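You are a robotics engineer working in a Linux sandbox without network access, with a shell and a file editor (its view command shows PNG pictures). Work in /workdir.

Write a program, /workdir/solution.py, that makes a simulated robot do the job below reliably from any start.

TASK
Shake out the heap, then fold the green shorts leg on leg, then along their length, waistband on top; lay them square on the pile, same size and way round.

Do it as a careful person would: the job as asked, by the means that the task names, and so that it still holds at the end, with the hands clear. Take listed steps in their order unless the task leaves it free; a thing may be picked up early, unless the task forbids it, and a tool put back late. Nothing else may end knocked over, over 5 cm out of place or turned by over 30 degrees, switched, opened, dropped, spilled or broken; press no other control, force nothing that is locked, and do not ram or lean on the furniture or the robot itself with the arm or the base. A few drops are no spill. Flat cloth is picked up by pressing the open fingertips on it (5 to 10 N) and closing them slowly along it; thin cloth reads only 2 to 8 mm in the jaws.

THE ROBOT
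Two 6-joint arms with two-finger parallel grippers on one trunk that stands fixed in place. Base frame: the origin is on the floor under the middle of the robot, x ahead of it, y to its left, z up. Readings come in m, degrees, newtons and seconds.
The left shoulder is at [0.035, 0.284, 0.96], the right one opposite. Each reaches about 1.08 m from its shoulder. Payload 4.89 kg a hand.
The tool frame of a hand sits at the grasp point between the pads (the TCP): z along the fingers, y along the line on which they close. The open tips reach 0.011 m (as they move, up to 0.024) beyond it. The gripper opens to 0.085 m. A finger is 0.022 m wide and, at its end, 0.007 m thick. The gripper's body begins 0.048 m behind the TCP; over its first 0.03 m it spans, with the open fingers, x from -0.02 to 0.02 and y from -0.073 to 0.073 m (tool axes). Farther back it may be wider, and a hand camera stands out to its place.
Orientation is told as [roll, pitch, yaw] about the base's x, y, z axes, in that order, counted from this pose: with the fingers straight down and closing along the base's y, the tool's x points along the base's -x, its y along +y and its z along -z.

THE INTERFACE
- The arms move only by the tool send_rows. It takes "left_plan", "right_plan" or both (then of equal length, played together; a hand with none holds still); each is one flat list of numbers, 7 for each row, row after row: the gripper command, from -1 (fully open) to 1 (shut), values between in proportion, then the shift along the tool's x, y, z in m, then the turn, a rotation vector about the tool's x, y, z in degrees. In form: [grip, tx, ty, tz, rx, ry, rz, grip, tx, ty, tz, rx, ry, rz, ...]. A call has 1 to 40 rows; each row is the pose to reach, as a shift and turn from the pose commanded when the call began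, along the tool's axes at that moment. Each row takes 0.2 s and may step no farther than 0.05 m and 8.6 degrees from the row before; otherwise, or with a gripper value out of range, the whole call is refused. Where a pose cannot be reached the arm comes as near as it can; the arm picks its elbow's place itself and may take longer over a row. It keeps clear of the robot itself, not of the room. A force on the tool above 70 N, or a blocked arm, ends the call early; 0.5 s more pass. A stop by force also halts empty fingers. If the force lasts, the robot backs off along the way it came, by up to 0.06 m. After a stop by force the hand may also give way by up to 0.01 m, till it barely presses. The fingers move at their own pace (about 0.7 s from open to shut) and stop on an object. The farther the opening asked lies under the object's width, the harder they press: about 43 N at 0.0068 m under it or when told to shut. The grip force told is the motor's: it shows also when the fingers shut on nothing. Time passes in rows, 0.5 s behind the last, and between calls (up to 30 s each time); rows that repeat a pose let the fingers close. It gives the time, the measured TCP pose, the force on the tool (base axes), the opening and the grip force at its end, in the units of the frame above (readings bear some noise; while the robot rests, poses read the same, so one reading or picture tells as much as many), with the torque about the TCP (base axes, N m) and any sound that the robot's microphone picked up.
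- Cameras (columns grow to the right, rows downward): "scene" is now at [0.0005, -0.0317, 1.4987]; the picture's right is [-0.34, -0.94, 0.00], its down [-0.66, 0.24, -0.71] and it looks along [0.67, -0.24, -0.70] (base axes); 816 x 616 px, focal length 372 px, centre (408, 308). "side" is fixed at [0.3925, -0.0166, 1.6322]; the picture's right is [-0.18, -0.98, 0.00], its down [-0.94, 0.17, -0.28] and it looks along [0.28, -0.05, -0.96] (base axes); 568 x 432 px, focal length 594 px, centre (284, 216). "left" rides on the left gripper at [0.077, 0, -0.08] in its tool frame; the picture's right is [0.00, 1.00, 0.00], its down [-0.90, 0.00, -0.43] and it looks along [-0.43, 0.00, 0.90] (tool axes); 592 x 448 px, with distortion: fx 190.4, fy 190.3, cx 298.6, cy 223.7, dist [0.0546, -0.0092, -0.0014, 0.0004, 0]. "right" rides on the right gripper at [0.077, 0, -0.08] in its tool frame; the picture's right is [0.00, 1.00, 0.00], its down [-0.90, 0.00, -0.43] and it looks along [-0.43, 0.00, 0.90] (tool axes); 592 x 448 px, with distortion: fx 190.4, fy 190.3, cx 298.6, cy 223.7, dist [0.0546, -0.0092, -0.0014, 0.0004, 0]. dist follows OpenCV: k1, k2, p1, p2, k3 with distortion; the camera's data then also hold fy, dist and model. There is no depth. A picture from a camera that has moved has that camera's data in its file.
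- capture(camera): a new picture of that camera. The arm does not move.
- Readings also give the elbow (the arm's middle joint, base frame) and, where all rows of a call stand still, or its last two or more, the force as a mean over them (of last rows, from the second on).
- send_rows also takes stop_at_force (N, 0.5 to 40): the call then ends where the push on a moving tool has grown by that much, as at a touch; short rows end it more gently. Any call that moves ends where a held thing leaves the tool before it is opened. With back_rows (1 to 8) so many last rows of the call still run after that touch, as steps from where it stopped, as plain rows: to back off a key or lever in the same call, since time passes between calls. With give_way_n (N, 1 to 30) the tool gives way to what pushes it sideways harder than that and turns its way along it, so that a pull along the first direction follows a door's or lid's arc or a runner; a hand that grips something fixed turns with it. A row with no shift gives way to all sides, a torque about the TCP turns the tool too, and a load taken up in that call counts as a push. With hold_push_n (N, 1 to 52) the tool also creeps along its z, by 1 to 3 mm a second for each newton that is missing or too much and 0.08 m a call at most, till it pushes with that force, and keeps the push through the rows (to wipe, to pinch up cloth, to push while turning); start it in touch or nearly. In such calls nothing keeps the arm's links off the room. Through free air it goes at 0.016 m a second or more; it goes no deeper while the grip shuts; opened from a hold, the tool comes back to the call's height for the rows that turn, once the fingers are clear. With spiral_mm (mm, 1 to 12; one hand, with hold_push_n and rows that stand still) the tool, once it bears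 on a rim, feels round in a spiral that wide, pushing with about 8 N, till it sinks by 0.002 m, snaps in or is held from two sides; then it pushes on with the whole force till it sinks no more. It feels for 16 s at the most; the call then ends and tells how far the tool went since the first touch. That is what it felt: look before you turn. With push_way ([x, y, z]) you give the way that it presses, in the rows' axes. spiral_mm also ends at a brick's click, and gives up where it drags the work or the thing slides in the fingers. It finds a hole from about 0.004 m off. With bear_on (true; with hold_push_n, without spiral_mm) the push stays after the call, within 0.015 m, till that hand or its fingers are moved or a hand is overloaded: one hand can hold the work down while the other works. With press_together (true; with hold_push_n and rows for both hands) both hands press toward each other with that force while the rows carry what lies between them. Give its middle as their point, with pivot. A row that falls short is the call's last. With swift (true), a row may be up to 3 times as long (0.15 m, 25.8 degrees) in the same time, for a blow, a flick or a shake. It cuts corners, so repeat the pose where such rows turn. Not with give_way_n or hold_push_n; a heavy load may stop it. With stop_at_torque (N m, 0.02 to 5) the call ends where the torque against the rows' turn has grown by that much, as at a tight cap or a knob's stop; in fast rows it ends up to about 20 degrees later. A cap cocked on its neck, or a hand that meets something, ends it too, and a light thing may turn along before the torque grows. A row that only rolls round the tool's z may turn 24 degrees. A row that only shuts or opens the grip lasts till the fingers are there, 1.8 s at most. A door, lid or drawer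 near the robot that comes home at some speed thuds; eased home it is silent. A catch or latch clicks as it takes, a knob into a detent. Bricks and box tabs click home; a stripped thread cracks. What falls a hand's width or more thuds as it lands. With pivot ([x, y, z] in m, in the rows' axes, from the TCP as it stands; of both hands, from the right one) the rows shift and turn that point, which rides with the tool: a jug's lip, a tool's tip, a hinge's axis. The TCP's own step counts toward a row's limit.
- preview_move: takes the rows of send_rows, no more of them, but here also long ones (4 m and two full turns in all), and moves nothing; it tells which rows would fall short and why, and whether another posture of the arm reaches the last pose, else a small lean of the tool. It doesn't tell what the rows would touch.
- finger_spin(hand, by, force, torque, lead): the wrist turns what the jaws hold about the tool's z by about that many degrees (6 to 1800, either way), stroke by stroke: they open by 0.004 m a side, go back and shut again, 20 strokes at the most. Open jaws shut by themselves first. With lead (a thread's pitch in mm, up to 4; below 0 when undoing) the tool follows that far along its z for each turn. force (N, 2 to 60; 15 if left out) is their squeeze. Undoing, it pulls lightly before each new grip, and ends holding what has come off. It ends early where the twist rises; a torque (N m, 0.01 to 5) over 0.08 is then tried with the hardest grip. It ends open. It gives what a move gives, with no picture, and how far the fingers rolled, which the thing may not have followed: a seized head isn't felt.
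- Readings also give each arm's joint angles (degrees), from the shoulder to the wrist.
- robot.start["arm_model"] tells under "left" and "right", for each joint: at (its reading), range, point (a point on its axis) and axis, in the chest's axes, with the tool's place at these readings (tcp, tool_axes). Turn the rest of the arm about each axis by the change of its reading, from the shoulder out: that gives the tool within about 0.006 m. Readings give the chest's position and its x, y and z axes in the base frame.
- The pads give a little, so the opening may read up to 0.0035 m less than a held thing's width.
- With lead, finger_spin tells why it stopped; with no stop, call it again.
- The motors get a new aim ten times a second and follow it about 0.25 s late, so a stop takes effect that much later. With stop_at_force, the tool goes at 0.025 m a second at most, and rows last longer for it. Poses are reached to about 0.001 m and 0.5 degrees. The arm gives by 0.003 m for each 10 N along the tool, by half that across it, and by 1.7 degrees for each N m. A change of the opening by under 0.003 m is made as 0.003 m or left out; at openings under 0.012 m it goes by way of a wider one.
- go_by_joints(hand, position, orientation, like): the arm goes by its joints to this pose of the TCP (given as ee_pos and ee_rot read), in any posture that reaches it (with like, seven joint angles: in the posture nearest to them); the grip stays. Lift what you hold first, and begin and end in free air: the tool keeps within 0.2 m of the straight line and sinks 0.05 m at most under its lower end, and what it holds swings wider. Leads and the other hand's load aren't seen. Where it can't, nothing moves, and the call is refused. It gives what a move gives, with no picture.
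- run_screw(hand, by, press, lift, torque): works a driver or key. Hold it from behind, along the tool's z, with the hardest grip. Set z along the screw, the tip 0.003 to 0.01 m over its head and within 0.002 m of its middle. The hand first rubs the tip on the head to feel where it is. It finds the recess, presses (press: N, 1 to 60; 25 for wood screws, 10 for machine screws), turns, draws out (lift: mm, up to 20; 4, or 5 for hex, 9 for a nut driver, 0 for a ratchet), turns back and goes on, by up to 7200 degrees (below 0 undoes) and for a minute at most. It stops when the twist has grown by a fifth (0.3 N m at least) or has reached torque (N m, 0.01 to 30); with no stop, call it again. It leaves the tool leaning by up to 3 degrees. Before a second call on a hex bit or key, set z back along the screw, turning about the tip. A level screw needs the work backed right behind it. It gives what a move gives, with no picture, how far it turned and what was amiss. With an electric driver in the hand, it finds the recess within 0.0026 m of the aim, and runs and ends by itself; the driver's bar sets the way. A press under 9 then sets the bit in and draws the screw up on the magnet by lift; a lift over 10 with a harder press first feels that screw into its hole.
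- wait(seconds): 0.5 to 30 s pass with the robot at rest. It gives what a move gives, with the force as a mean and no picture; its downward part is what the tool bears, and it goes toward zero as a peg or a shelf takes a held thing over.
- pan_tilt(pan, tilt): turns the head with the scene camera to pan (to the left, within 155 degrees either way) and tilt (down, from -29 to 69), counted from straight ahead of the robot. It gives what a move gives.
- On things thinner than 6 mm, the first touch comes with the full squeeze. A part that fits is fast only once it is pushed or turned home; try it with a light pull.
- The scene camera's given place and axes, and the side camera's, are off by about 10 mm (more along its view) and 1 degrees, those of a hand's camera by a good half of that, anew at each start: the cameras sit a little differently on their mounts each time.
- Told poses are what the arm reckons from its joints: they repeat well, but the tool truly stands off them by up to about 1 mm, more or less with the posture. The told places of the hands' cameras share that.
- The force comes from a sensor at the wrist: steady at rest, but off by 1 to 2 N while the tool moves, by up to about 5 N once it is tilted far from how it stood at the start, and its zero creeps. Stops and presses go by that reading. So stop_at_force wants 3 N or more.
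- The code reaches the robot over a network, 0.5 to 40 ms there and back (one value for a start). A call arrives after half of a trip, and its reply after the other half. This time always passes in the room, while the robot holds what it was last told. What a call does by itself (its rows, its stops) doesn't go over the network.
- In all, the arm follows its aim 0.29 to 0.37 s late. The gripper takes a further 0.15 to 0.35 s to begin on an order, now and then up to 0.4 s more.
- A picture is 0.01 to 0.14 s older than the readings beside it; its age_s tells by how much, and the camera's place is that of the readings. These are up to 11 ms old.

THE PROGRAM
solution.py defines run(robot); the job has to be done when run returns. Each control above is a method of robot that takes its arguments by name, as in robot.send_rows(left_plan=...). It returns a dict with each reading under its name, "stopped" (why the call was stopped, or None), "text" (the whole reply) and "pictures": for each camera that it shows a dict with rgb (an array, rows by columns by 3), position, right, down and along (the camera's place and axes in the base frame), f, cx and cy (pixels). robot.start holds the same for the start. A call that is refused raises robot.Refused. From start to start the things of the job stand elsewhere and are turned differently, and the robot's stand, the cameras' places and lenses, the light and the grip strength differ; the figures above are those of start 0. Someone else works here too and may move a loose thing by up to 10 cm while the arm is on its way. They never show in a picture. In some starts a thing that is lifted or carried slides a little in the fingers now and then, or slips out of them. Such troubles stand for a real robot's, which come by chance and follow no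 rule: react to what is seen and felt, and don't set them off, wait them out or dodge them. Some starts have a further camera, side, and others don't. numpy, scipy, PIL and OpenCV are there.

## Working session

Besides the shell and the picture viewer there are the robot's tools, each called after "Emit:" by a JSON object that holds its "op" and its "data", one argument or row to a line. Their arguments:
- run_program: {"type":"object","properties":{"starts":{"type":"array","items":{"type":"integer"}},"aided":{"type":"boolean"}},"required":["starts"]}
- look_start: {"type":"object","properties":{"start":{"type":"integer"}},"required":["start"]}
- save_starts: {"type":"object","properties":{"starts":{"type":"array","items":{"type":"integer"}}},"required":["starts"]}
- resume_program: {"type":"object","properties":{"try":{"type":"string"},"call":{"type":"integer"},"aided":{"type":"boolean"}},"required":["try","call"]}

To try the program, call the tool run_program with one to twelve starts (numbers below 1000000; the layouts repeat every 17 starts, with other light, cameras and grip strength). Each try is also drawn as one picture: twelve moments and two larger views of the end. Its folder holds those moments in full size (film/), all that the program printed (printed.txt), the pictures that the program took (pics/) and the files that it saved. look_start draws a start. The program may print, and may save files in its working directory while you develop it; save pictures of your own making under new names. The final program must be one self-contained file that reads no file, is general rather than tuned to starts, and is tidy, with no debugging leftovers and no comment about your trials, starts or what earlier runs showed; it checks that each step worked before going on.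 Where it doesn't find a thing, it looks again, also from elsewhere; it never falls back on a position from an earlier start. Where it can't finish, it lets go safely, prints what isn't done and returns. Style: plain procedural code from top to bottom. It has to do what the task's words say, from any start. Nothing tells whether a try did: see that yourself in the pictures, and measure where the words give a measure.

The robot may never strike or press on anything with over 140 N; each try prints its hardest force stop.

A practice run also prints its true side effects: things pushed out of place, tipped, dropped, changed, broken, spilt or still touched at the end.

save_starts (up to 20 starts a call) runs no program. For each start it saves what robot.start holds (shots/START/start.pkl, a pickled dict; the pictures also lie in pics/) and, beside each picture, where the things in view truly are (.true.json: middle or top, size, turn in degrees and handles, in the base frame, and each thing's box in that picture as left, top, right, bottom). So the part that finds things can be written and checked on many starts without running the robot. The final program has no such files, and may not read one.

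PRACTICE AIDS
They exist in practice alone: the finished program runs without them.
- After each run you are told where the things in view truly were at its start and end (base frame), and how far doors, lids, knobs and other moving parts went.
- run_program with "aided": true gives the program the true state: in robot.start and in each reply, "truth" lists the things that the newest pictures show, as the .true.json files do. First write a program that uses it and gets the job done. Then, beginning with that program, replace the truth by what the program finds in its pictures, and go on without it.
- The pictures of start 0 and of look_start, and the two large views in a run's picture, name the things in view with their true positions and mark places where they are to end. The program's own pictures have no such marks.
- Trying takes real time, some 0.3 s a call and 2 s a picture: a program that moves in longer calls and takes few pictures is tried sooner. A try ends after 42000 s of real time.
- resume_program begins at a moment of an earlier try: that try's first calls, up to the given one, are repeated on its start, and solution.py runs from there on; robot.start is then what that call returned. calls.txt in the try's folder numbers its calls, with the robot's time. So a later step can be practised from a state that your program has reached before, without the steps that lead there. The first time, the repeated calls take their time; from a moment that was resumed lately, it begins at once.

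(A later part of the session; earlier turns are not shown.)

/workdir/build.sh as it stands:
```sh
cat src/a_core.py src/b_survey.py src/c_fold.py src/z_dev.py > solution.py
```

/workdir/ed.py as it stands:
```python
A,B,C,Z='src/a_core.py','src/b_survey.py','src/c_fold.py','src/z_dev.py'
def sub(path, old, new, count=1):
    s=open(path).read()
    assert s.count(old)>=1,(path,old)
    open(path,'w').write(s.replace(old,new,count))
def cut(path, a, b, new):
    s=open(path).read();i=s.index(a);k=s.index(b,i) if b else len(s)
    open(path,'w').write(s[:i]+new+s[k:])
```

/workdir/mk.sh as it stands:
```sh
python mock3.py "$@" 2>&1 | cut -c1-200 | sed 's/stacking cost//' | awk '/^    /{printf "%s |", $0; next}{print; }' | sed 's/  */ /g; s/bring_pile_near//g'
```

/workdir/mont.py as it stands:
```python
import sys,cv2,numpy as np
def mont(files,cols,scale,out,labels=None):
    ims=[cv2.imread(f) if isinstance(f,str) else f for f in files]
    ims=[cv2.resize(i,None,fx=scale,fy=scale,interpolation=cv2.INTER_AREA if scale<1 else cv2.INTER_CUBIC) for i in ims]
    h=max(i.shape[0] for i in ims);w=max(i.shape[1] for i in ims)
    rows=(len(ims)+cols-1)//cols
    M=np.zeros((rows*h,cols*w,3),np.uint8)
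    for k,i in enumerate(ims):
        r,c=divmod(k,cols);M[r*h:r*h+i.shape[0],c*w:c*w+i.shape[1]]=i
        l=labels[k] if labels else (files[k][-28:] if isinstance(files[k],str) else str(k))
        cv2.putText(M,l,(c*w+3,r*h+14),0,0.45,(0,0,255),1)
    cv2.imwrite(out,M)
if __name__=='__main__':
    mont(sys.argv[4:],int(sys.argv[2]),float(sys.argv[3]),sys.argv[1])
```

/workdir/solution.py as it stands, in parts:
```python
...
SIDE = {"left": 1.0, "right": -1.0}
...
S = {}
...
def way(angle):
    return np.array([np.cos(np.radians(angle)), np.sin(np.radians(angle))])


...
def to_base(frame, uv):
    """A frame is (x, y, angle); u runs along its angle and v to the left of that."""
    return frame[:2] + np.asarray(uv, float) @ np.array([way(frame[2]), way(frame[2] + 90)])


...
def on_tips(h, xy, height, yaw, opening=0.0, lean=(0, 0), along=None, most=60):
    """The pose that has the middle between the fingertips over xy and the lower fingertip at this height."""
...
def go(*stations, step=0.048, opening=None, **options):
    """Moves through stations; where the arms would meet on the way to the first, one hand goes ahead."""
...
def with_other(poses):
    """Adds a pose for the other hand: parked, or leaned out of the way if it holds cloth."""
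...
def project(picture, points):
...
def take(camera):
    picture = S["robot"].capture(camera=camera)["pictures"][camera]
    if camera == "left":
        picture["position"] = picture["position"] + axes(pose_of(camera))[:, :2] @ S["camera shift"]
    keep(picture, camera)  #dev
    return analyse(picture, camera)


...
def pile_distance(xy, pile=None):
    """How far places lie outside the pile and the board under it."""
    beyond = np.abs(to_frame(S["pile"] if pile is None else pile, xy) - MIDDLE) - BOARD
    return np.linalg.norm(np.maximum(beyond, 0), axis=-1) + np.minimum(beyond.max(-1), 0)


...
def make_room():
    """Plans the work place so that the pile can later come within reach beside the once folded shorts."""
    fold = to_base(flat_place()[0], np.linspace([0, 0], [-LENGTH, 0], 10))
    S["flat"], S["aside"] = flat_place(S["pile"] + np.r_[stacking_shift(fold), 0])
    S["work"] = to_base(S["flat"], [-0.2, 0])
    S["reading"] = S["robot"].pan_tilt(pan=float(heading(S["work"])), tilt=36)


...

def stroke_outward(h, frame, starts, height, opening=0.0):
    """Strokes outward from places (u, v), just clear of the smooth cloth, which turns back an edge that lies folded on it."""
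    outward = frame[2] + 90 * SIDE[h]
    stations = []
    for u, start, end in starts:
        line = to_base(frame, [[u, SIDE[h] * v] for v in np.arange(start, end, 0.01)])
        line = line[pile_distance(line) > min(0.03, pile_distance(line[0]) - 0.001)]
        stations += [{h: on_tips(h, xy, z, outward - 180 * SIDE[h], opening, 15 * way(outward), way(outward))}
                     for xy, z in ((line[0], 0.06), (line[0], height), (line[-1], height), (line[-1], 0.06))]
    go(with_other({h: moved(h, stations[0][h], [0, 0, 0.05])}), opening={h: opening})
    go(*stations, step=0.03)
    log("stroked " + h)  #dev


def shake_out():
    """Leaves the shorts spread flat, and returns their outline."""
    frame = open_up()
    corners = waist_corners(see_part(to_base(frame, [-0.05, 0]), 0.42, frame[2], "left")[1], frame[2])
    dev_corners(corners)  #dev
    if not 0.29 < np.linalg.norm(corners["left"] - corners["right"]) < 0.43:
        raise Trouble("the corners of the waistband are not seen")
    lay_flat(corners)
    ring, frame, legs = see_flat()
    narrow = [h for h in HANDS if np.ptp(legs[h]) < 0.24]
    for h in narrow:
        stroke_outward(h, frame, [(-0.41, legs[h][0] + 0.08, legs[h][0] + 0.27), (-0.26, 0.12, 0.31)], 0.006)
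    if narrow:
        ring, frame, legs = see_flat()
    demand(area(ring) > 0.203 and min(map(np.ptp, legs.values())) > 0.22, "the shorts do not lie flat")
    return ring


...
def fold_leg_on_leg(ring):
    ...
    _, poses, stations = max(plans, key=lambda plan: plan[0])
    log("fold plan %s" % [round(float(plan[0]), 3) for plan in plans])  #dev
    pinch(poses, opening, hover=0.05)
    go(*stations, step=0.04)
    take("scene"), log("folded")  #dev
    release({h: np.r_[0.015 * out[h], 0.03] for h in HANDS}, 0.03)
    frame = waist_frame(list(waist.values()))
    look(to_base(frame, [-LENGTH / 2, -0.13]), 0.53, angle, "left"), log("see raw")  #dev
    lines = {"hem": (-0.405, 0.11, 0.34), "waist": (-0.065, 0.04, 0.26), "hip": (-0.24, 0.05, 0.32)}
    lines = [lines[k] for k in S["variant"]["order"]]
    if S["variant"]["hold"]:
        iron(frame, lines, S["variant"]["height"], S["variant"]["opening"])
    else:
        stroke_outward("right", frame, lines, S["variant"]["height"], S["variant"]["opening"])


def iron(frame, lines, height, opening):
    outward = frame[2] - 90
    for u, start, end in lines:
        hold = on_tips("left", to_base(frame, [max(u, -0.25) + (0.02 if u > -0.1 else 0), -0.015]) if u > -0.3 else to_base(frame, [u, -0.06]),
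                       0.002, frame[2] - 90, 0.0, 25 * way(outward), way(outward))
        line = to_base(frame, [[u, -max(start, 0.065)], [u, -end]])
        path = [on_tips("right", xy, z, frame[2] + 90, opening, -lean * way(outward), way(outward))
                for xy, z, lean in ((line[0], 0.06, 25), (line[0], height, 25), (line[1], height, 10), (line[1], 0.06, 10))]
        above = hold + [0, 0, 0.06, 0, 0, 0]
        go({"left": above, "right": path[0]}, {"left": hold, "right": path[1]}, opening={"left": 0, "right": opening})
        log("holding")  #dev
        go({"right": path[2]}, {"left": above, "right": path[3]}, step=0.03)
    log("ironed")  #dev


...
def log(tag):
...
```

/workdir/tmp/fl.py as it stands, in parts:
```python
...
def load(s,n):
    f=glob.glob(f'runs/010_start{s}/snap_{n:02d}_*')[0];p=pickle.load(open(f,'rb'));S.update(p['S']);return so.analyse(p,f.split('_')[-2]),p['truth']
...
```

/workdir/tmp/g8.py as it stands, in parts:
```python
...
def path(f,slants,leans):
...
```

```bash
cd /workdir; grep -h "survey" runs/0{06,07,15,16,17,18,19}_start*/log.txt | grep "edges" | sed 's/.*pile \(\[[^]]*\]\) edges \(.*\) work.*/\1 \2/' | sort | awk '{print}' | cut -c1-140 | head -90; python - <<'E'
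import pickle,cv2,numpy as np,glob,sys
sys.path.insert(0,'/workdir')
import solution as so
from mont import mont
ims=[]
for n in (1,2,3,15):
    p=pickle.load(open(glob.glob(f'runs/019_start80/snap_{n:02d}*')[0],'rb'))
    im=p['rgb'][...,::-1].copy()
    for a,o in [(135, -0.22), (-135, -0.13), (-45, 0.98)]:
        pts=np.array([np.r_[so.way(a)*o+t*so.way(a+90),.74] for t in np.arange(-1.5,1.5,.05)])
        for q in so.project(p,pts):
            if abs(q).max()<2000: cv2.circle(im,tuple(q.round().astype(int).tolist()),2,(0,0,255),-1)
    ims.append(cv2.resize(im,(700,528)))
mont(ims,2,1,'tmp/a.png')
E
```

```text
[  0.411   0.71  -15.647] [(0, 1.04), (180, -0.26), (-90, 0.32)]
[  0.411   0.71  -15.715] [(0, 1.04), (180, -0.26), (-90, 0.32)]
[  0.412   0.712 -16.315] [(0, 1.03), (180, -0.25), (-90, 0.32)]
[  0.413   0.713 -16.19 ] [(0, 1.04), (180, -0.25), (-90, 0.33)]
[  0.433   0.686 -16.663] [(0, 1.09), (180, -0.31), (-90, 0.26)]
[  0.433   0.688 -16.612] [(0, 1.08), (180, -0.3), (-90, 0.27)]
[  0.578   0.716 -14.49 ] [(0, 1.25), (180, -0.46), (-90, 0.17)]
[  0.58    0.717 -14.913] [(0, 1.24), (180, -0.46), (-90, 0.18)]
[  0.581   0.716 -15.122] [(0, 1.22), (180, -0.47), (-90, 0.17)]
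[  0.581   0.716 -15.336] [(0, 1.21), (180, -0.47), (-90, 0.17)]
[  0.916   0.542 -28.733] [(135, -0.21), (-135, -0.13), (-45, 0.98)]
[  0.916   0.543 -28.735] [(135, -0.2), (-135, -0.13), (-45, 0.97)]
[  0.918   0.544 -28.763] [(135, -0.22), (-135, -0.13), (-45, 0.98)]
[  0.919   0.543 -29.314] [(134, -0.19), (-136, -0.14), (-46, 0.95)]
[  0.919   0.545 -28.983] [(135, -0.2), (-135, -0.12), (-45, 0.97)]
[ 0.247  0.377 10.3  ] [(0, 0.98), (-90, 0.46)]
[ 0.247  0.377 10.306] [(0, 0.98), (180, -0.18), (-90, 0.48)]
[ 0.248  0.374 10.734] [(0, 0.98), (-90, 0.46)]
[ 0.347  0.635 25.096] [(0, 1.08), (180, -0.32), (-90, 0.17)]
[ 0.348  0.641 24.22 ] [(0, 1.07), (180, -0.31), (-90, 0.16)]
[ 0.376  0.92  -8.661] [(0, 1.02), (180, -0.25), (-90, 0.03)]
[ 0.378  0.924 -9.266] [(0, 1.03), (180, -0.23), (-90, 0.02)]
[ 0.379  0.922 -9.271] [(0, 1.02), (180, -0.25), (-90, 0.03)]
[ 0.379  0.923 -9.653] [(0, 1.02), (180, -0.25), (-90, 0.01)]
[ 0.491  0.572 17.444] [(0, 1.2), (180, -0.45), (-90, 0.21)]
[ 0.491  0.575 17.366] [(0, 1.24), (180, -0.47), (-90, 0.21)]
[ 0.492  0.573 16.973] [(0, 1.2), (180, -0.45), (-90, 0.21)]
[ 0.494  0.526 11.492] [(0, 1.17), (180, -0.45), (-90, 0.32)]
[ 0.495  0.529 10.986] [(0, 1.19), (180, -0.43), (-90, 0.32)]
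[ 0.495  0.53  10.596] [(0, 1.22), (180, -0.46), (-90, 0.31)]
[ 0.496  0.528 10.56 ] [(0, 1.26), (180, -0.47), (-90, 0.33)]
[ 0.496  0.529 10.254] [(0, 1.22), (180, -0.46), (-90, 0.3)]
[ 0.522  0.664 18.224] [(0, 1.23), (180, -0.47), (-90, 0.22)]
[ 0.522  0.664 18.289] [(0, 1.23), (180, -0.46), (-90, 0.2)]
[ 0.523  0.666 18.048] [(0, 1.22), (180, -0.45), (-90, 0.23)]
[ 0.524  0.664 18.233] [(0, 1.25), (180, -0.45), (-90, 0.23)]
[ 0.635  0.531 -7.49 ] [(0, 1.27), (180, -0.51), (-90, 0.32)]
[ 0.635  0.531 -7.501] [(0, 1.27), (180, -0.51), (-90, 0.32)]
[ 0.635  0.532 -7.609] [(0, 1.24), (180, -0.5), (-90, 0.32)]
[ 0.635  0.533 -7.7  ] [(0, 1.32), (180, -0.51), (-90, 0.32)]
[ 0.636  0.532 -7.745] [(0, 1.31), (180, -0.51), (-90, 0.33)]
[ 0.639  0.703 -8.09 ] [(0, 1.36), (180, -0.57), (-90, 0.16)]
[ 0.639  0.703 -8.206] [(0, 1.33), (180, -0.56), (-90, 0.17)]
[ 0.639  0.703 -8.274] [(0, 1.36), (180, -0.57), (-90, 0.16)]
[ 0.641  0.704 -8.569] [(0, 1.27), (180, -0.56), (-90, 0.17)]
[ 0.643  0.703 -8.572] [(0, 1.39), (180, -0.58), (-90, 0.18)]
[0.487 0.718 2.087] [(1, 1.17), (-179, -0.39), (-89, 0.28)]
[0.49  0.72  1.615] [(0, 1.18), (180, -0.4), (-90, 0.27)]
[0.491 0.721 1.376] [(1, 1.18), (-179, -0.4), (-89, 0.27)]
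[0.504 0.671 2.038] [(0, 1.23), (180, -0.46), (-90, 0.23)]
[0.505 0.674 1.218] [(0, 1.23), (180, -0.46), (-90, 0.22)]
[0.51  0.628 9.249] [(1, 1.2), (-179, -0.45), (-89, 0.34)]
[0.544 0.558 4.621] [(0, 1.3), (180, -0.47), (-90, 0.28)]
[0.544 0.56  4.762] [(0, 1.22), (180, -0.45), (-90, 0.27)]
[0.545 0.559 4.892] [(0, 1.21), (180, -0.46), (-90, 0.27)]
[0.632 0.659 8.114] [(0, 1.3), (180, -0.55), (-90, 0.18)]
[0.633 0.661 7.442] [(0, 1.21), (180, -0.55), (-90, 0.16)]
[0.633 0.661 7.685] [(0, 1.3), (180, -0.55), (-90, 0.18)]
[0.635 0.662 6.75 ] [(0, 1.34), (180, -0.55), (-90, 0.18)]
[0.636 0.663 6.869] [(0, 1.29), (180, -0.55), (-90, 0.17)]grep: runs/006_start*/log.txt: No such file or directory
```

View /workdir/tmp/a.png

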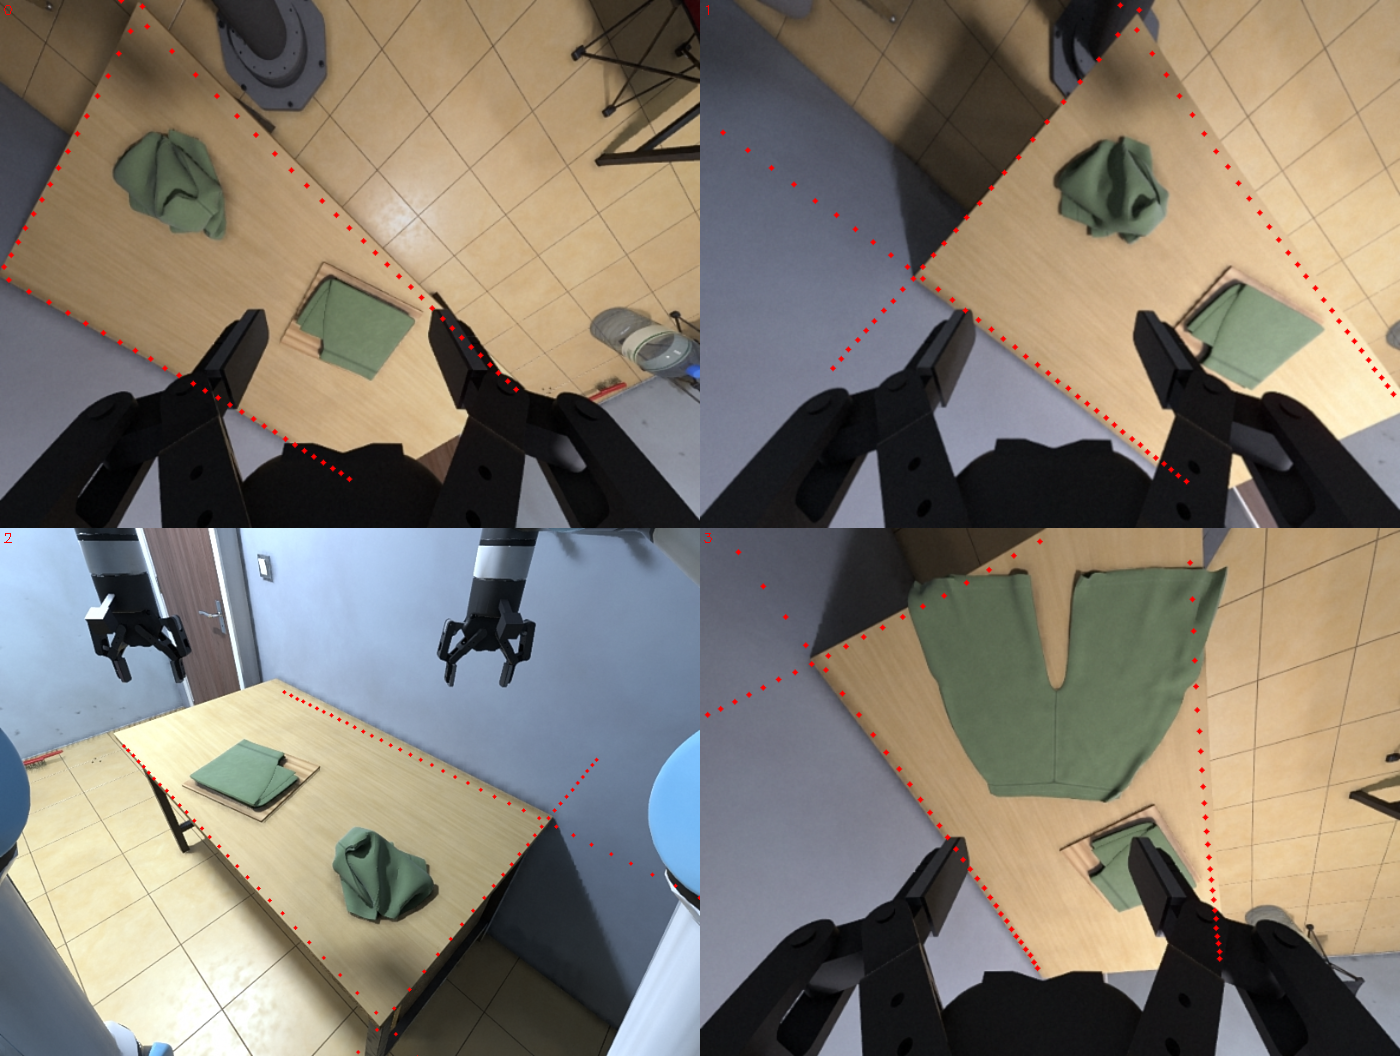

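```bash
cd /workdir; python - <<'E'
from ed import *
cut(C,"def stroke_outward","def shake_out",'''def stroke_outward(h, frame, strokes, height):
    """Strokes outward, just clear of the smooth cloth, which turns back an edge that lies folded on it.

    A stroke is (u, first v, last v, opening of the fingers).
    """
    outward = frame[2] + 90 * SIDE[h]
    for u, start, end, opening in strokes:
        line = to_base(frame, [[u, SIDE[h] * v] for v in np.arange(start, end, 0.01)])
        line = line[pile_distance(line) > min(0.03, pile_distance(line[0]) - 0.001)]
        poses = [on_tips(h, xy, z, outward - 180 * SIDE[h], opening, 15 * way(outward), way(outward) if opening else None)
                 for xy, z in ((line[0], 0.06), (line[0], height), (line[len(line) // 2], height), (line[-1], height), (line[-1], 0.06))]
        go(with_other({h: poses[0]}), opening={h: opening})
        go(*[{h: pose} for pose in poses[1:]], step=0.03)
        take("scene"), log("stroked " + h)  #dev


''')
sub(C,"legs[h][0] + 0.27), (-0.26, 0.12, 0.31)]","legs[h][0] + 0.27, 0), (-0.26, 0.12, 0.31, 0)]")
cut(C,'    lines = {"hem"',"def iron",'''    rake = S["variant"]["opening"]
    lines = {"hem": (-0.385 if rake else -0.415, 0.11, 0.34, rake), "waist": (-0.045, 0.04, 0.25, 0), "hip": (-0.2 if rake else -0.23, 0.05, 0.32, rake)}
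    lines = [lines[k] for k in S["variant"]["order"]]
    if S["variant"]["hold"]:
        iron(frame, lines, S["variant"]["height"])
    else:
        stroke_outward("right", frame, lines, S["variant"]["height"])


''')
sub(C,"def iron(frame, lines, height, opening):","def iron(frame, lines, height):")
sub(C,"    for u, start, end in lines:\n        hold","    for u, start, end, opening in lines:\n        hold")
sub(C,"opening, -lean * way(outward), way(outward))","opening, -lean * way(outward), way(outward) if opening else None)")
sub(C,"0.0, 25 * way(outward), way(outward))","0.0, 25 * way(outward))")
sub(C,'''        go({"right": path[2]}, {"left": above, "right": path[3]}, step=0.03)
''','''        go({"right": path[2]}, {"left": above, "right": path[3]}, step=0.03)
        take("scene")  #dev
''')
E
sh build.sh; python - <<'E'
import pickle,glob,sys,numpy as np
sys.path.insert(0,'/workdir')
import solution as so
so.log=print
class R:
    def pan_tilt(s,**k): return {}
for r in ('019_start80','018_start63'):
    p=pickle.load(open(glob.glob(f'runs/{r}/snap_06*')[0],'rb'));so.S.update(p['S']);so.S['robot']=R();so.make_room()
E
sh mk.sh 2,14,13,12 VB;  sh mk.sh 8,5,10,16,6 VC; sh mk.sh 0,7 VA
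```

```text
places [(5.3, [0.87, -0.14, -30.0])]
stacking cost 0.46 [-0.   -0.16]
places [(5.3, [0.87, -0.14, -30.0])]
places [(4.3, [0.87, -0.14, -30.0])]
stacking cost 0.46 [-0.   -0.16]
places [(4.3, [0.87, -0.14, -30.0])]
 look 0.09 [0. 0.] |  0.45 [-0. -0.24] |  0.02 [0. 0.] |2 t 254 calls 120 [16, 25, 30, 35, 96, 20, 34, 31, 15, 17] flat [ 0.97 0.06 -5. ] aside 0.20 offset [ 0. -0.] gaps {}
 look 0.90 [-0.14 -0.12] |  0.98 [-0.14 -0.28] |  0.28 [0. 0.] |14 t 267 calls 126 [16, 33, 30, 35, 97, 20, 35, 31, 16, 17] flat [ 1. 0.11 -5. ] aside 0.15 offset [-0. 0.] gaps {'fold_leg': 0.05}
 look 1.32 [ 0.16 -0.26] |  0.81 [ 0.16 -0.26] |  0.61 [0.04 0. ] |  0.27 [0. 0.] |13 t 266 calls 126 [16, 28, 30, 34, 95, 20, 34, 31, 24, 17] flat [ 0.82 0.23 -5. ] aside 0.00 offset [-0. 0.] gaps {'fold_leg': 0.0, 'fold_ont': 0.03}
 look 0.46 [-0. -0.16] |  0.46 [ 0. -0.16] |  0.08 [0. 0.] |12 t 244 calls 114 [16, 14, 30, 35, 97, 20, 35, 31, 14, 18] flat [ 0.87 -0.14 -30. ] aside 0.00 offset [-0. 0.] gaps {'fold_leg': 0.03}
 look 0.45 [-0.02 -0.12] |  0.53 [-0.04 -0.24] |  0.08 [0. 0.] |8 t 254 calls 120 [16, 24, 30, 35, 96, 20, 19, 30, 15, 17] flat [0.95 0.09 0. ] aside 0.15 offset [0. 0.] gaps {'fold_leg': 0.02}
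 look 0.44 [ 0. -0.14] |  0.50 [-0. -0.24] |  0.09 [0. 0.] |5 t 255 calls 120 [15, 24, 30, 34, 99, 20, 18, 30, 15, 17] flat [0.96 0.11 0. ] aside 0.10 offset [-0. 0.] gaps {'fold_leg': 0.02}
 look 0.42 [ 0. -0.12] |  0.49 [ 0. -0.26] |  0.06 [0. 0.] |10 t 256 calls 120 [17, 26, 30, 34, 95, 20, 19, 31, 15, 17] flat [ 0.77 -0.02 25. ] aside 0.15 offset [-0. 0.] gaps {'fold_leg': 0.02}
 look 0.52 [-0.02 -0.18] |  0.55 [-0. -0.3] |  0.12 [0. 0.] |16 t 256 calls 120 [15, 24, 30, 35, 97, 20, 19, 30, 16, 17] flat [ 1. 0.12 -5. ] aside 0.10 offset [ 0. -0.] gaps {'fold_leg': 0.02}
 look 0.72 [-0.14 -0.2 ] |  0.72 [-0.14 -0.2 ] |  0.55 [-0.04 -0.02] |  0.22 [0. 0.] |6 t 269 calls 126 [15, 23, 30, 35, 99, 20, 19, 31, 30, 17] flat [ 0.95 0.05 -5. ] aside 0.00 offset [ 0. -0.] gaps {'fold_leg': 0.02}
 look 0.49 [-0. -0.18] |  0.49 [-0. -0.18] |  0.12 [0. 0.] |0 t 243 calls 114 [16, 14, 30, 35, 95, 20, 34, 31, 15, 18] flat [0.92 0.1 5. ] aside 0.00 offset [-0. 0.] gaps {'open_up': 0.0, 'spread': 0.03}
 look 0.52 [-0.12 -0.04] |  0.62 [-0.12 -0.24] |  0.13 [0. 0.] |7 t 254 calls 120 [15, 24, 30, 34, 95, 20, 35, 31, 16, 18] flat [0.95 0.11 0. ] aside 0.20 offset [-0. 0.] gaps {}
```

Emit:
{"op": "run_program", "data": {
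  "starts": [85,87,89,90,92,93,95,96,97,99,100,101],
  "aided": true
}}

```text
start 85: the program ran to its end; ended at 261 s after 123 calls; force stops 0; side effects: none; picture: runs/020_start85/film.png
truly, at the start (base frame, m): green hiking shorts middle [0.713, -0.07, 0.773], its own corners (two of the hem, then the upper outer ends) [[0.668, -0.052, 0.741], [0.653, -0.168, 0.741], [0.758, -0.201, 0.745], [0.809, -0.059, 0.743]], the middle of its top edge [0.721, -0.149, 0.741], 19% lying open; folded green shorts middle [0.633, 0.561, 0.773], turned -87.0 degrees; pile board middle [0.636, 0.567, 0.744], turned -89.0 degrees; folded green shorts middle [0.625, 0.56, 0.757], turned -90.0 degrees
truly, at the end (base frame, m): green hiking shorts middle [0.618, 0.584, 0.792], its own corners (two of the hem, then the upper outer ends) [[0.668, 0.443, 0.791], [0.678, 0.448, 0.795], [0.784, 0.551, 0.78], [0.771, 0.54, 0.807]], the middle of its top edge [0.771, 0.712, 0.805], 30% lying open; folded green shorts middle [0.631, 0.561, 0.773], turned -87.0 degrees; folded green shorts middle [0.623, 0.56, 0.757], turned -90.0 degrees; pile board middle [0.635, 0.567, 0.744], turned -88.0 degrees

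start 87: the program ran to its end; ended at 298 s after 140 calls; force stops 0; side effects: none; picture: runs/020_start87/film.png
truly, at the start (base frame, m): green hiking shorts middle [0.792, -0.047, 0.773], its own corners (two of the hem, then the upper outer ends) [[0.751, -0.021, 0.741], [0.713, -0.132, 0.741], [0.809, -0.185, 0.745], [0.888, -0.057, 0.743]], the middle of its top edge [0.783, -0.127, 0.741], 19% lying open; folded green shorts middle [0.751, 0.352, 0.773], turned -97.0 degrees; folded green shorts middle [0.744, 0.359, 0.757], turned -99.0 degrees; pile board middle [0.755, 0.357, 0.744], turned -98.0 degrees
truly, at the end (base frame, m): green hiking shorts middle [0.749, 0.406, 0.796], its own corners (two of the hem, then the upper outer ends) [[0.756, 0.218, 0.787], [0.822, 0.434, 0.783], [0.907, 0.427, 0.777], [0.871, 0.298, 0.809]], the middle of its top edge [0.901, 0.469, 0.793], 32% lying open; folded green shorts middle [0.749, 0.357, 0.773], turned -97.0 degrees; folded green shorts middle [0.743, 0.365, 0.757], turned -100.0 degrees; pile board middle [0.754, 0.362, 0.744], turned -98.0 degrees

start 89: the program ran to its end; ended at 269 s after 124 calls; force stops 0; side effects: none; picture: runs/020_start89/film.png
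truly, at the start (base frame, m): green hiking shorts middle [0.499, -0.086, 0.773], its own corners (two of the hem, then the upper outer ends) [[0.451, -0.086, 0.741], [0.48, -0.2, 0.741], [0.589, -0.192, 0.745], [0.585, -0.041, 0.743]], the middle of its top edge [0.536, -0.157, 0.741], 19% lying open
truly, at the end (base frame, m): green hiking shorts middle [0.489, 0.559, 0.795], its own corners (two of the hem, then the upper outer ends) [[0.466, 0.417, 0.782], [0.5, 0.387, 0.788], [0.645, 0.501, 0.773], [0.637, 0.488, 0.816]], the middle of its top edge [0.665, 0.667, 0.798], 29% lying open; folded green shorts middle [0.497, 0.517, 0.773], turned -104.0 degrees; folded green shorts middle [0.497, 0.528, 0.757], turned -107.0 degrees; pile board middle [0.502, 0.521, 0.744], turned -106.0 degrees
Not done: the shorts stick out over the pile

start 90: the program ran to its end; ended at 301 s after 133 calls; force stops 0; side effects: hire shorts on the floor; picture: runs/020_start90/film.png
truly, at the start (base frame, m): green hiking shorts middle [0.671, -0.013, 0.773], its own corners (two of the hem, then the upper outer ends) [[0.623, -0.005, 0.741], [0.632, -0.122, 0.741], [0.741, -0.133, 0.745], [0.763, 0.016, 0.743]], the middle of its top edge [0.694, -0.089, 0.741], 19% lying open; folded green shorts middle [0.648, 0.513, 0.773], turned -87.0 degrees; folded green shorts middle [0.64, 0.512, 0.757], turned -89.0 degrees; pile board middle [0.651, 0.518, 0.744], turned -88.0 degrees
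truly, at the end (base frame, m): green hiking shorts middle [0.758, -0.282, 0.019], its own corners (two of the hem, then the upper outer ends) [[0.697, -0.176, 0.009], [0.574, -0.191, 0.016], [0.916, -0.346, 0.016], [0.957, -0.224, 0.018]], the middle of its top edge [0.923, -0.373, 0.002], 30% lying open; folded green shorts middle [0.648, 0.51, 0.773], turned -86.0 degrees; folded green shorts middle [0.641, 0.51, 0.757], turned -89.0 degrees; pile board middle [0.652, 0.515, 0.744], turned -88.0 degrees
Not done: the shorts are not seen

start 92: the program ran to its end; ended at 250 s after 119 calls; force stops 0; side effects: hire shorts on the floor; picture: runs/020_start92/film.png
truly, at the start (base frame, m): green hiking shorts middle [0.694, 0.039, 0.773], its own corners (two of the hem, then the upper outer ends) [[0.646, 0.038, 0.741], [0.679, -0.075, 0.741], [0.788, -0.062, 0.745], [0.778, 0.088, 0.743]], the middle of its top edge [0.733, -0.03, 0.741], 19% lying open; folded green shorts middle [0.672, 0.459, 0.773], turned -71.0 degrees; folded green shorts middle [0.66, 0.469, 0.757], turned -74.0 degrees; pile board middle [0.674, 0.466, 0.744], turned -72.0 degrees
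truly, at the end (base frame, m): green hiking shorts middle [0.858, -0.339, 0.019], its own corners (two of the hem, then the upper outer ends) [[1.122, -0.264, 0.016], [0.985, -0.276, 0.038], [0.776, -0.465, 0.015], [0.82, -0.425, 0.006]], the middle of its top edge [0.722, -0.463, 0.004], 33% lying open; folded green shorts middle [0.674, 0.452, 0.773], turned -71.0 degrees; folded green shorts middle [0.663, 0.461, 0.757], turned -74.0 degrees; pile board middle [0.676, 0.458, 0.744], turned -73.0 degrees
Not done: the shorts are not seen

start 93: the program ran to its end; ended at 279 s after 125 calls; force stops 0; side effects: hire shorts on the floor; picture: runs/020_start93/film.png
truly, at the start (base frame, m): green hiking shorts middle [0.709, -0.038, 0.773], its own corners (two of the hem, then the upper outer ends) [[0.662, -0.031, 0.741], [0.673, -0.148, 0.741], [0.783, -0.156, 0.745], [0.801, -0.006, 0.743]], the middle of its top edge [0.735, -0.114, 0.741], 18% lying open; folded green shorts middle [0.674, 0.489, 0.773], turned -80.0 degrees
truly, at the end (base frame, m): green hiking shorts middle [0.732, -0.41, 0.019], its own corners (two of the hem, then the upper outer ends) [[0.982, -0.342, 0.022], [0.854, -0.317, 0.03], [0.529, -0.451, 0.038], [0.652, -0.501, 0.036]], the middle of its top edge [0.595, -0.568, 0.003], 36% lying open
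Not done: the shorts are not seen

start 95: the program ran to its end; ended at 268 s after 128 calls; force stops 0; side effects: hire shorts on the floor; picture: runs/020_start95/film.png
truly, at the start (base frame, m): green hiking shorts middle [0.449, -0.303, 0.773], its own corners (two of the hem, then the upper outer ends) [[0.41, -0.275, 0.741], [0.367, -0.385, 0.741], [0.461, -0.442, 0.745], [0.545, -0.316, 0.743]], the middle of its top edge [0.438, -0.382, 0.741], 19% lying open; folded green shorts middle [0.414, 0.241, 0.773], turned -78.0 degrees
truly, at the end (base frame, m): green hiking shorts middle [0.769, -0.548, 0.022], its own corners (two of the hem, then the upper outer ends) [[0.887, -0.453, 0.064], [0.942, -0.493, 0.001], [0.827, -0.647, 0.002], [0.757, -0.653, 0.03]], the middle of its top edge [0.65, -0.701, 0.001], 24% lying open; folded green shorts middle [0.415, 0.235, 0.773], turned -78.0 degrees; folded green shorts middle [0.41, 0.24, 0.757], turned -80.0 degrees; pile board middle [0.418, 0.241, 0.744], turned -79.0 degrees
Not done: the shorts are not seen

start 96: the program ran to its end; ended at 270 s after 114 calls; force stops 0; side effects: none; picture: runs/020_start96/film.png
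truly, at the start (base frame, m): green hiking shorts middle [0.51, -0.073, 0.773], its own corners (two of the hem, then the upper outer ends) [[0.462, -0.079, 0.741], [0.507, -0.188, 0.741], [0.615, -0.164, 0.745], [0.589, -0.016, 0.743]], the middle of its top edge [0.556, -0.138, 0.741], 19% lying open; folded green shorts middle [0.52, 0.492, 0.773], turned -106.0 degrees
truly, at the end (base frame, m): green hiking shorts middle [0.711, 0.011, 0.764], its own corners (two of the hem, then the upper outer ends) [[0.629, 0.067, 0.75], [0.815, 0.041, 0.741], [0.706, 0.124, 0.76], [0.607, 0.008, 0.771]], the middle of its top edge [0.618, -0.009, 0.768], 22% lying open
Not done: the right hand has no cloth

start 97: the program ran to its end; ended at 339 s after 160 calls; force stops 0; side effects: none; picture: runs/020_start97/film.png
truly, at the start (base frame, m): green hiking shorts middle [0.569, -0.062, 0.773], its own corners (two of the hem, then the upper outer ends) [[0.544, -0.021, 0.741], [0.462, -0.105, 0.741], [0.526, -0.194, 0.745], [0.652, -0.111, 0.743]], the middle of its top edge [0.528, -0.13, 0.741], 18% lying open
truly, at the end (base frame, m): green hiking shorts middle [0.946, 0.355, 0.795], its own corners (two of the hem, then the upper outer ends) [[0.986, 0.195, 0.793], [0.939, 0.182, 0.791], [1.048, 0.28, 0.817], [1.041, 0.262, 0.784]], the middle of its top edge [1.14, 0.385, 0.795], 31% lying open; folded green shorts middle [0.957, 0.329, 0.773], turned -116.0 degrees; folded green shorts middle [0.956, 0.343, 0.757], turned -119.0 degrees; pile board middle [0.963, 0.332, 0.744], turned -118.0 degrees

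start 99: the program ran to its end; ended at 235 s after 107 calls; force stops 0; side effects: hire shorts on the floor; picture: runs/020_start99/film.png
truly, at the start (base frame, m): green hiking shorts middle [0.802, 0.126, 0.773], its own corners (two of the hem, then the upper outer ends) [[0.757, 0.144, 0.741], [0.743, 0.027, 0.741], [0.849, -0.004, 0.745], [0.898, 0.138, 0.743]], the middle of its top edge [0.811, 0.047, 0.741], 19% lying open; folded green shorts middle [0.793, 0.517, 0.773], turned -81.0 degrees; folded green shorts middle [0.787, 0.52, 0.757], turned -84.0 degrees; pile board middle [0.796, 0.523, 0.744], turned -82.0 degrees
truly, at the end (base frame, m): green hiking shorts middle [0.776, -0.259, 0.018], its own corners (two of the hem, then the upper outer ends) [[0.973, -0.155, 0.004], [0.857, -0.132, 0.001], [0.546, -0.311, 0.002], [0.833, -0.345, 0.001]], the middle of its top edge [0.683, -0.432, 0.004], 39% lying open; folded green shorts middle [0.793, 0.516, 0.773], turned -81.0 degrees; folded green shorts middle [0.787, 0.519, 0.757], turned -83.0 degrees; pile board middle [0.796, 0.521, 0.744], turned -82.0 degrees
Not done: the shorts are not seen

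start 100: the program ran to its end; ended at 417 s after 185 calls; force stops 0; side effects: none; picture: runs/020_start100/film.png
truly, at the start (base frame, m): green hiking shorts middle [0.523, 0.044, 0.773], its own corners (two of the hem, then the upper outer ends) [[0.475, 0.044, 0.741], [0.503, -0.07, 0.741], [0.613, -0.063, 0.745], [0.609, 0.088, 0.743]], the middle of its top edge [0.559, -0.028, 0.741], 19% lying open; folded green shorts middle [0.542, 0.548, 0.773], turned -65.0 degrees; folded green shorts middle [0.525, 0.561, 0.757], turned -67.0 degrees; pile board middle [0.544, 0.554, 0.744], turned -66.0 degrees
truly, at the end (base frame, m): green hiking shorts middle [0.514, 0.549, 0.793], its own corners (two of the hem, then the upper outer ends) [[0.581, 0.41, 0.782], [0.632, 0.451, 0.795], [0.688, 0.552, 0.784], [0.655, 0.589, 0.825]], the middle of its top edge [0.622, 0.73, 0.783], 31% lying open; folded green shorts middle [0.535, 0.542, 0.773], turned -66.0 degrees; folded green shorts middle [0.519, 0.554, 0.757], turned -69.0 degrees; pile board middle [0.536, 0.549, 0.744], turned -67.0 degrees

start 101: the program ran to its end; ended at 12 s after 12 calls; force stops 0; side effects: none; picture: runs/020_start101/film.png
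truly, at the start (base frame, m): green hiking shorts middle [0.781, 0.09, 0.773], its own corners (two of the hem, then the upper outer ends) [[0.741, 0.118, 0.741], [0.699, 0.008, 0.741], [0.793, -0.049, 0.745], [0.877, 0.077, 0.743]], the middle of its top edge [0.77, 0.011, 0.741], 19% lying open
truly, at the end (base frame, m): green hiking shorts middle [0.781, 0.09, 0.773], its own corners (two of the hem, then the upper outer ends) [[0.741, 0.118, 0.741], [0.699, 0.008, 0.741], [0.793, -0.049, 0.745], [0.877, 0.077, 0.743]], the middle of its top edge [0.77, 0.011, 0.741], 19% lying open
Not done: the arms do not get there
```

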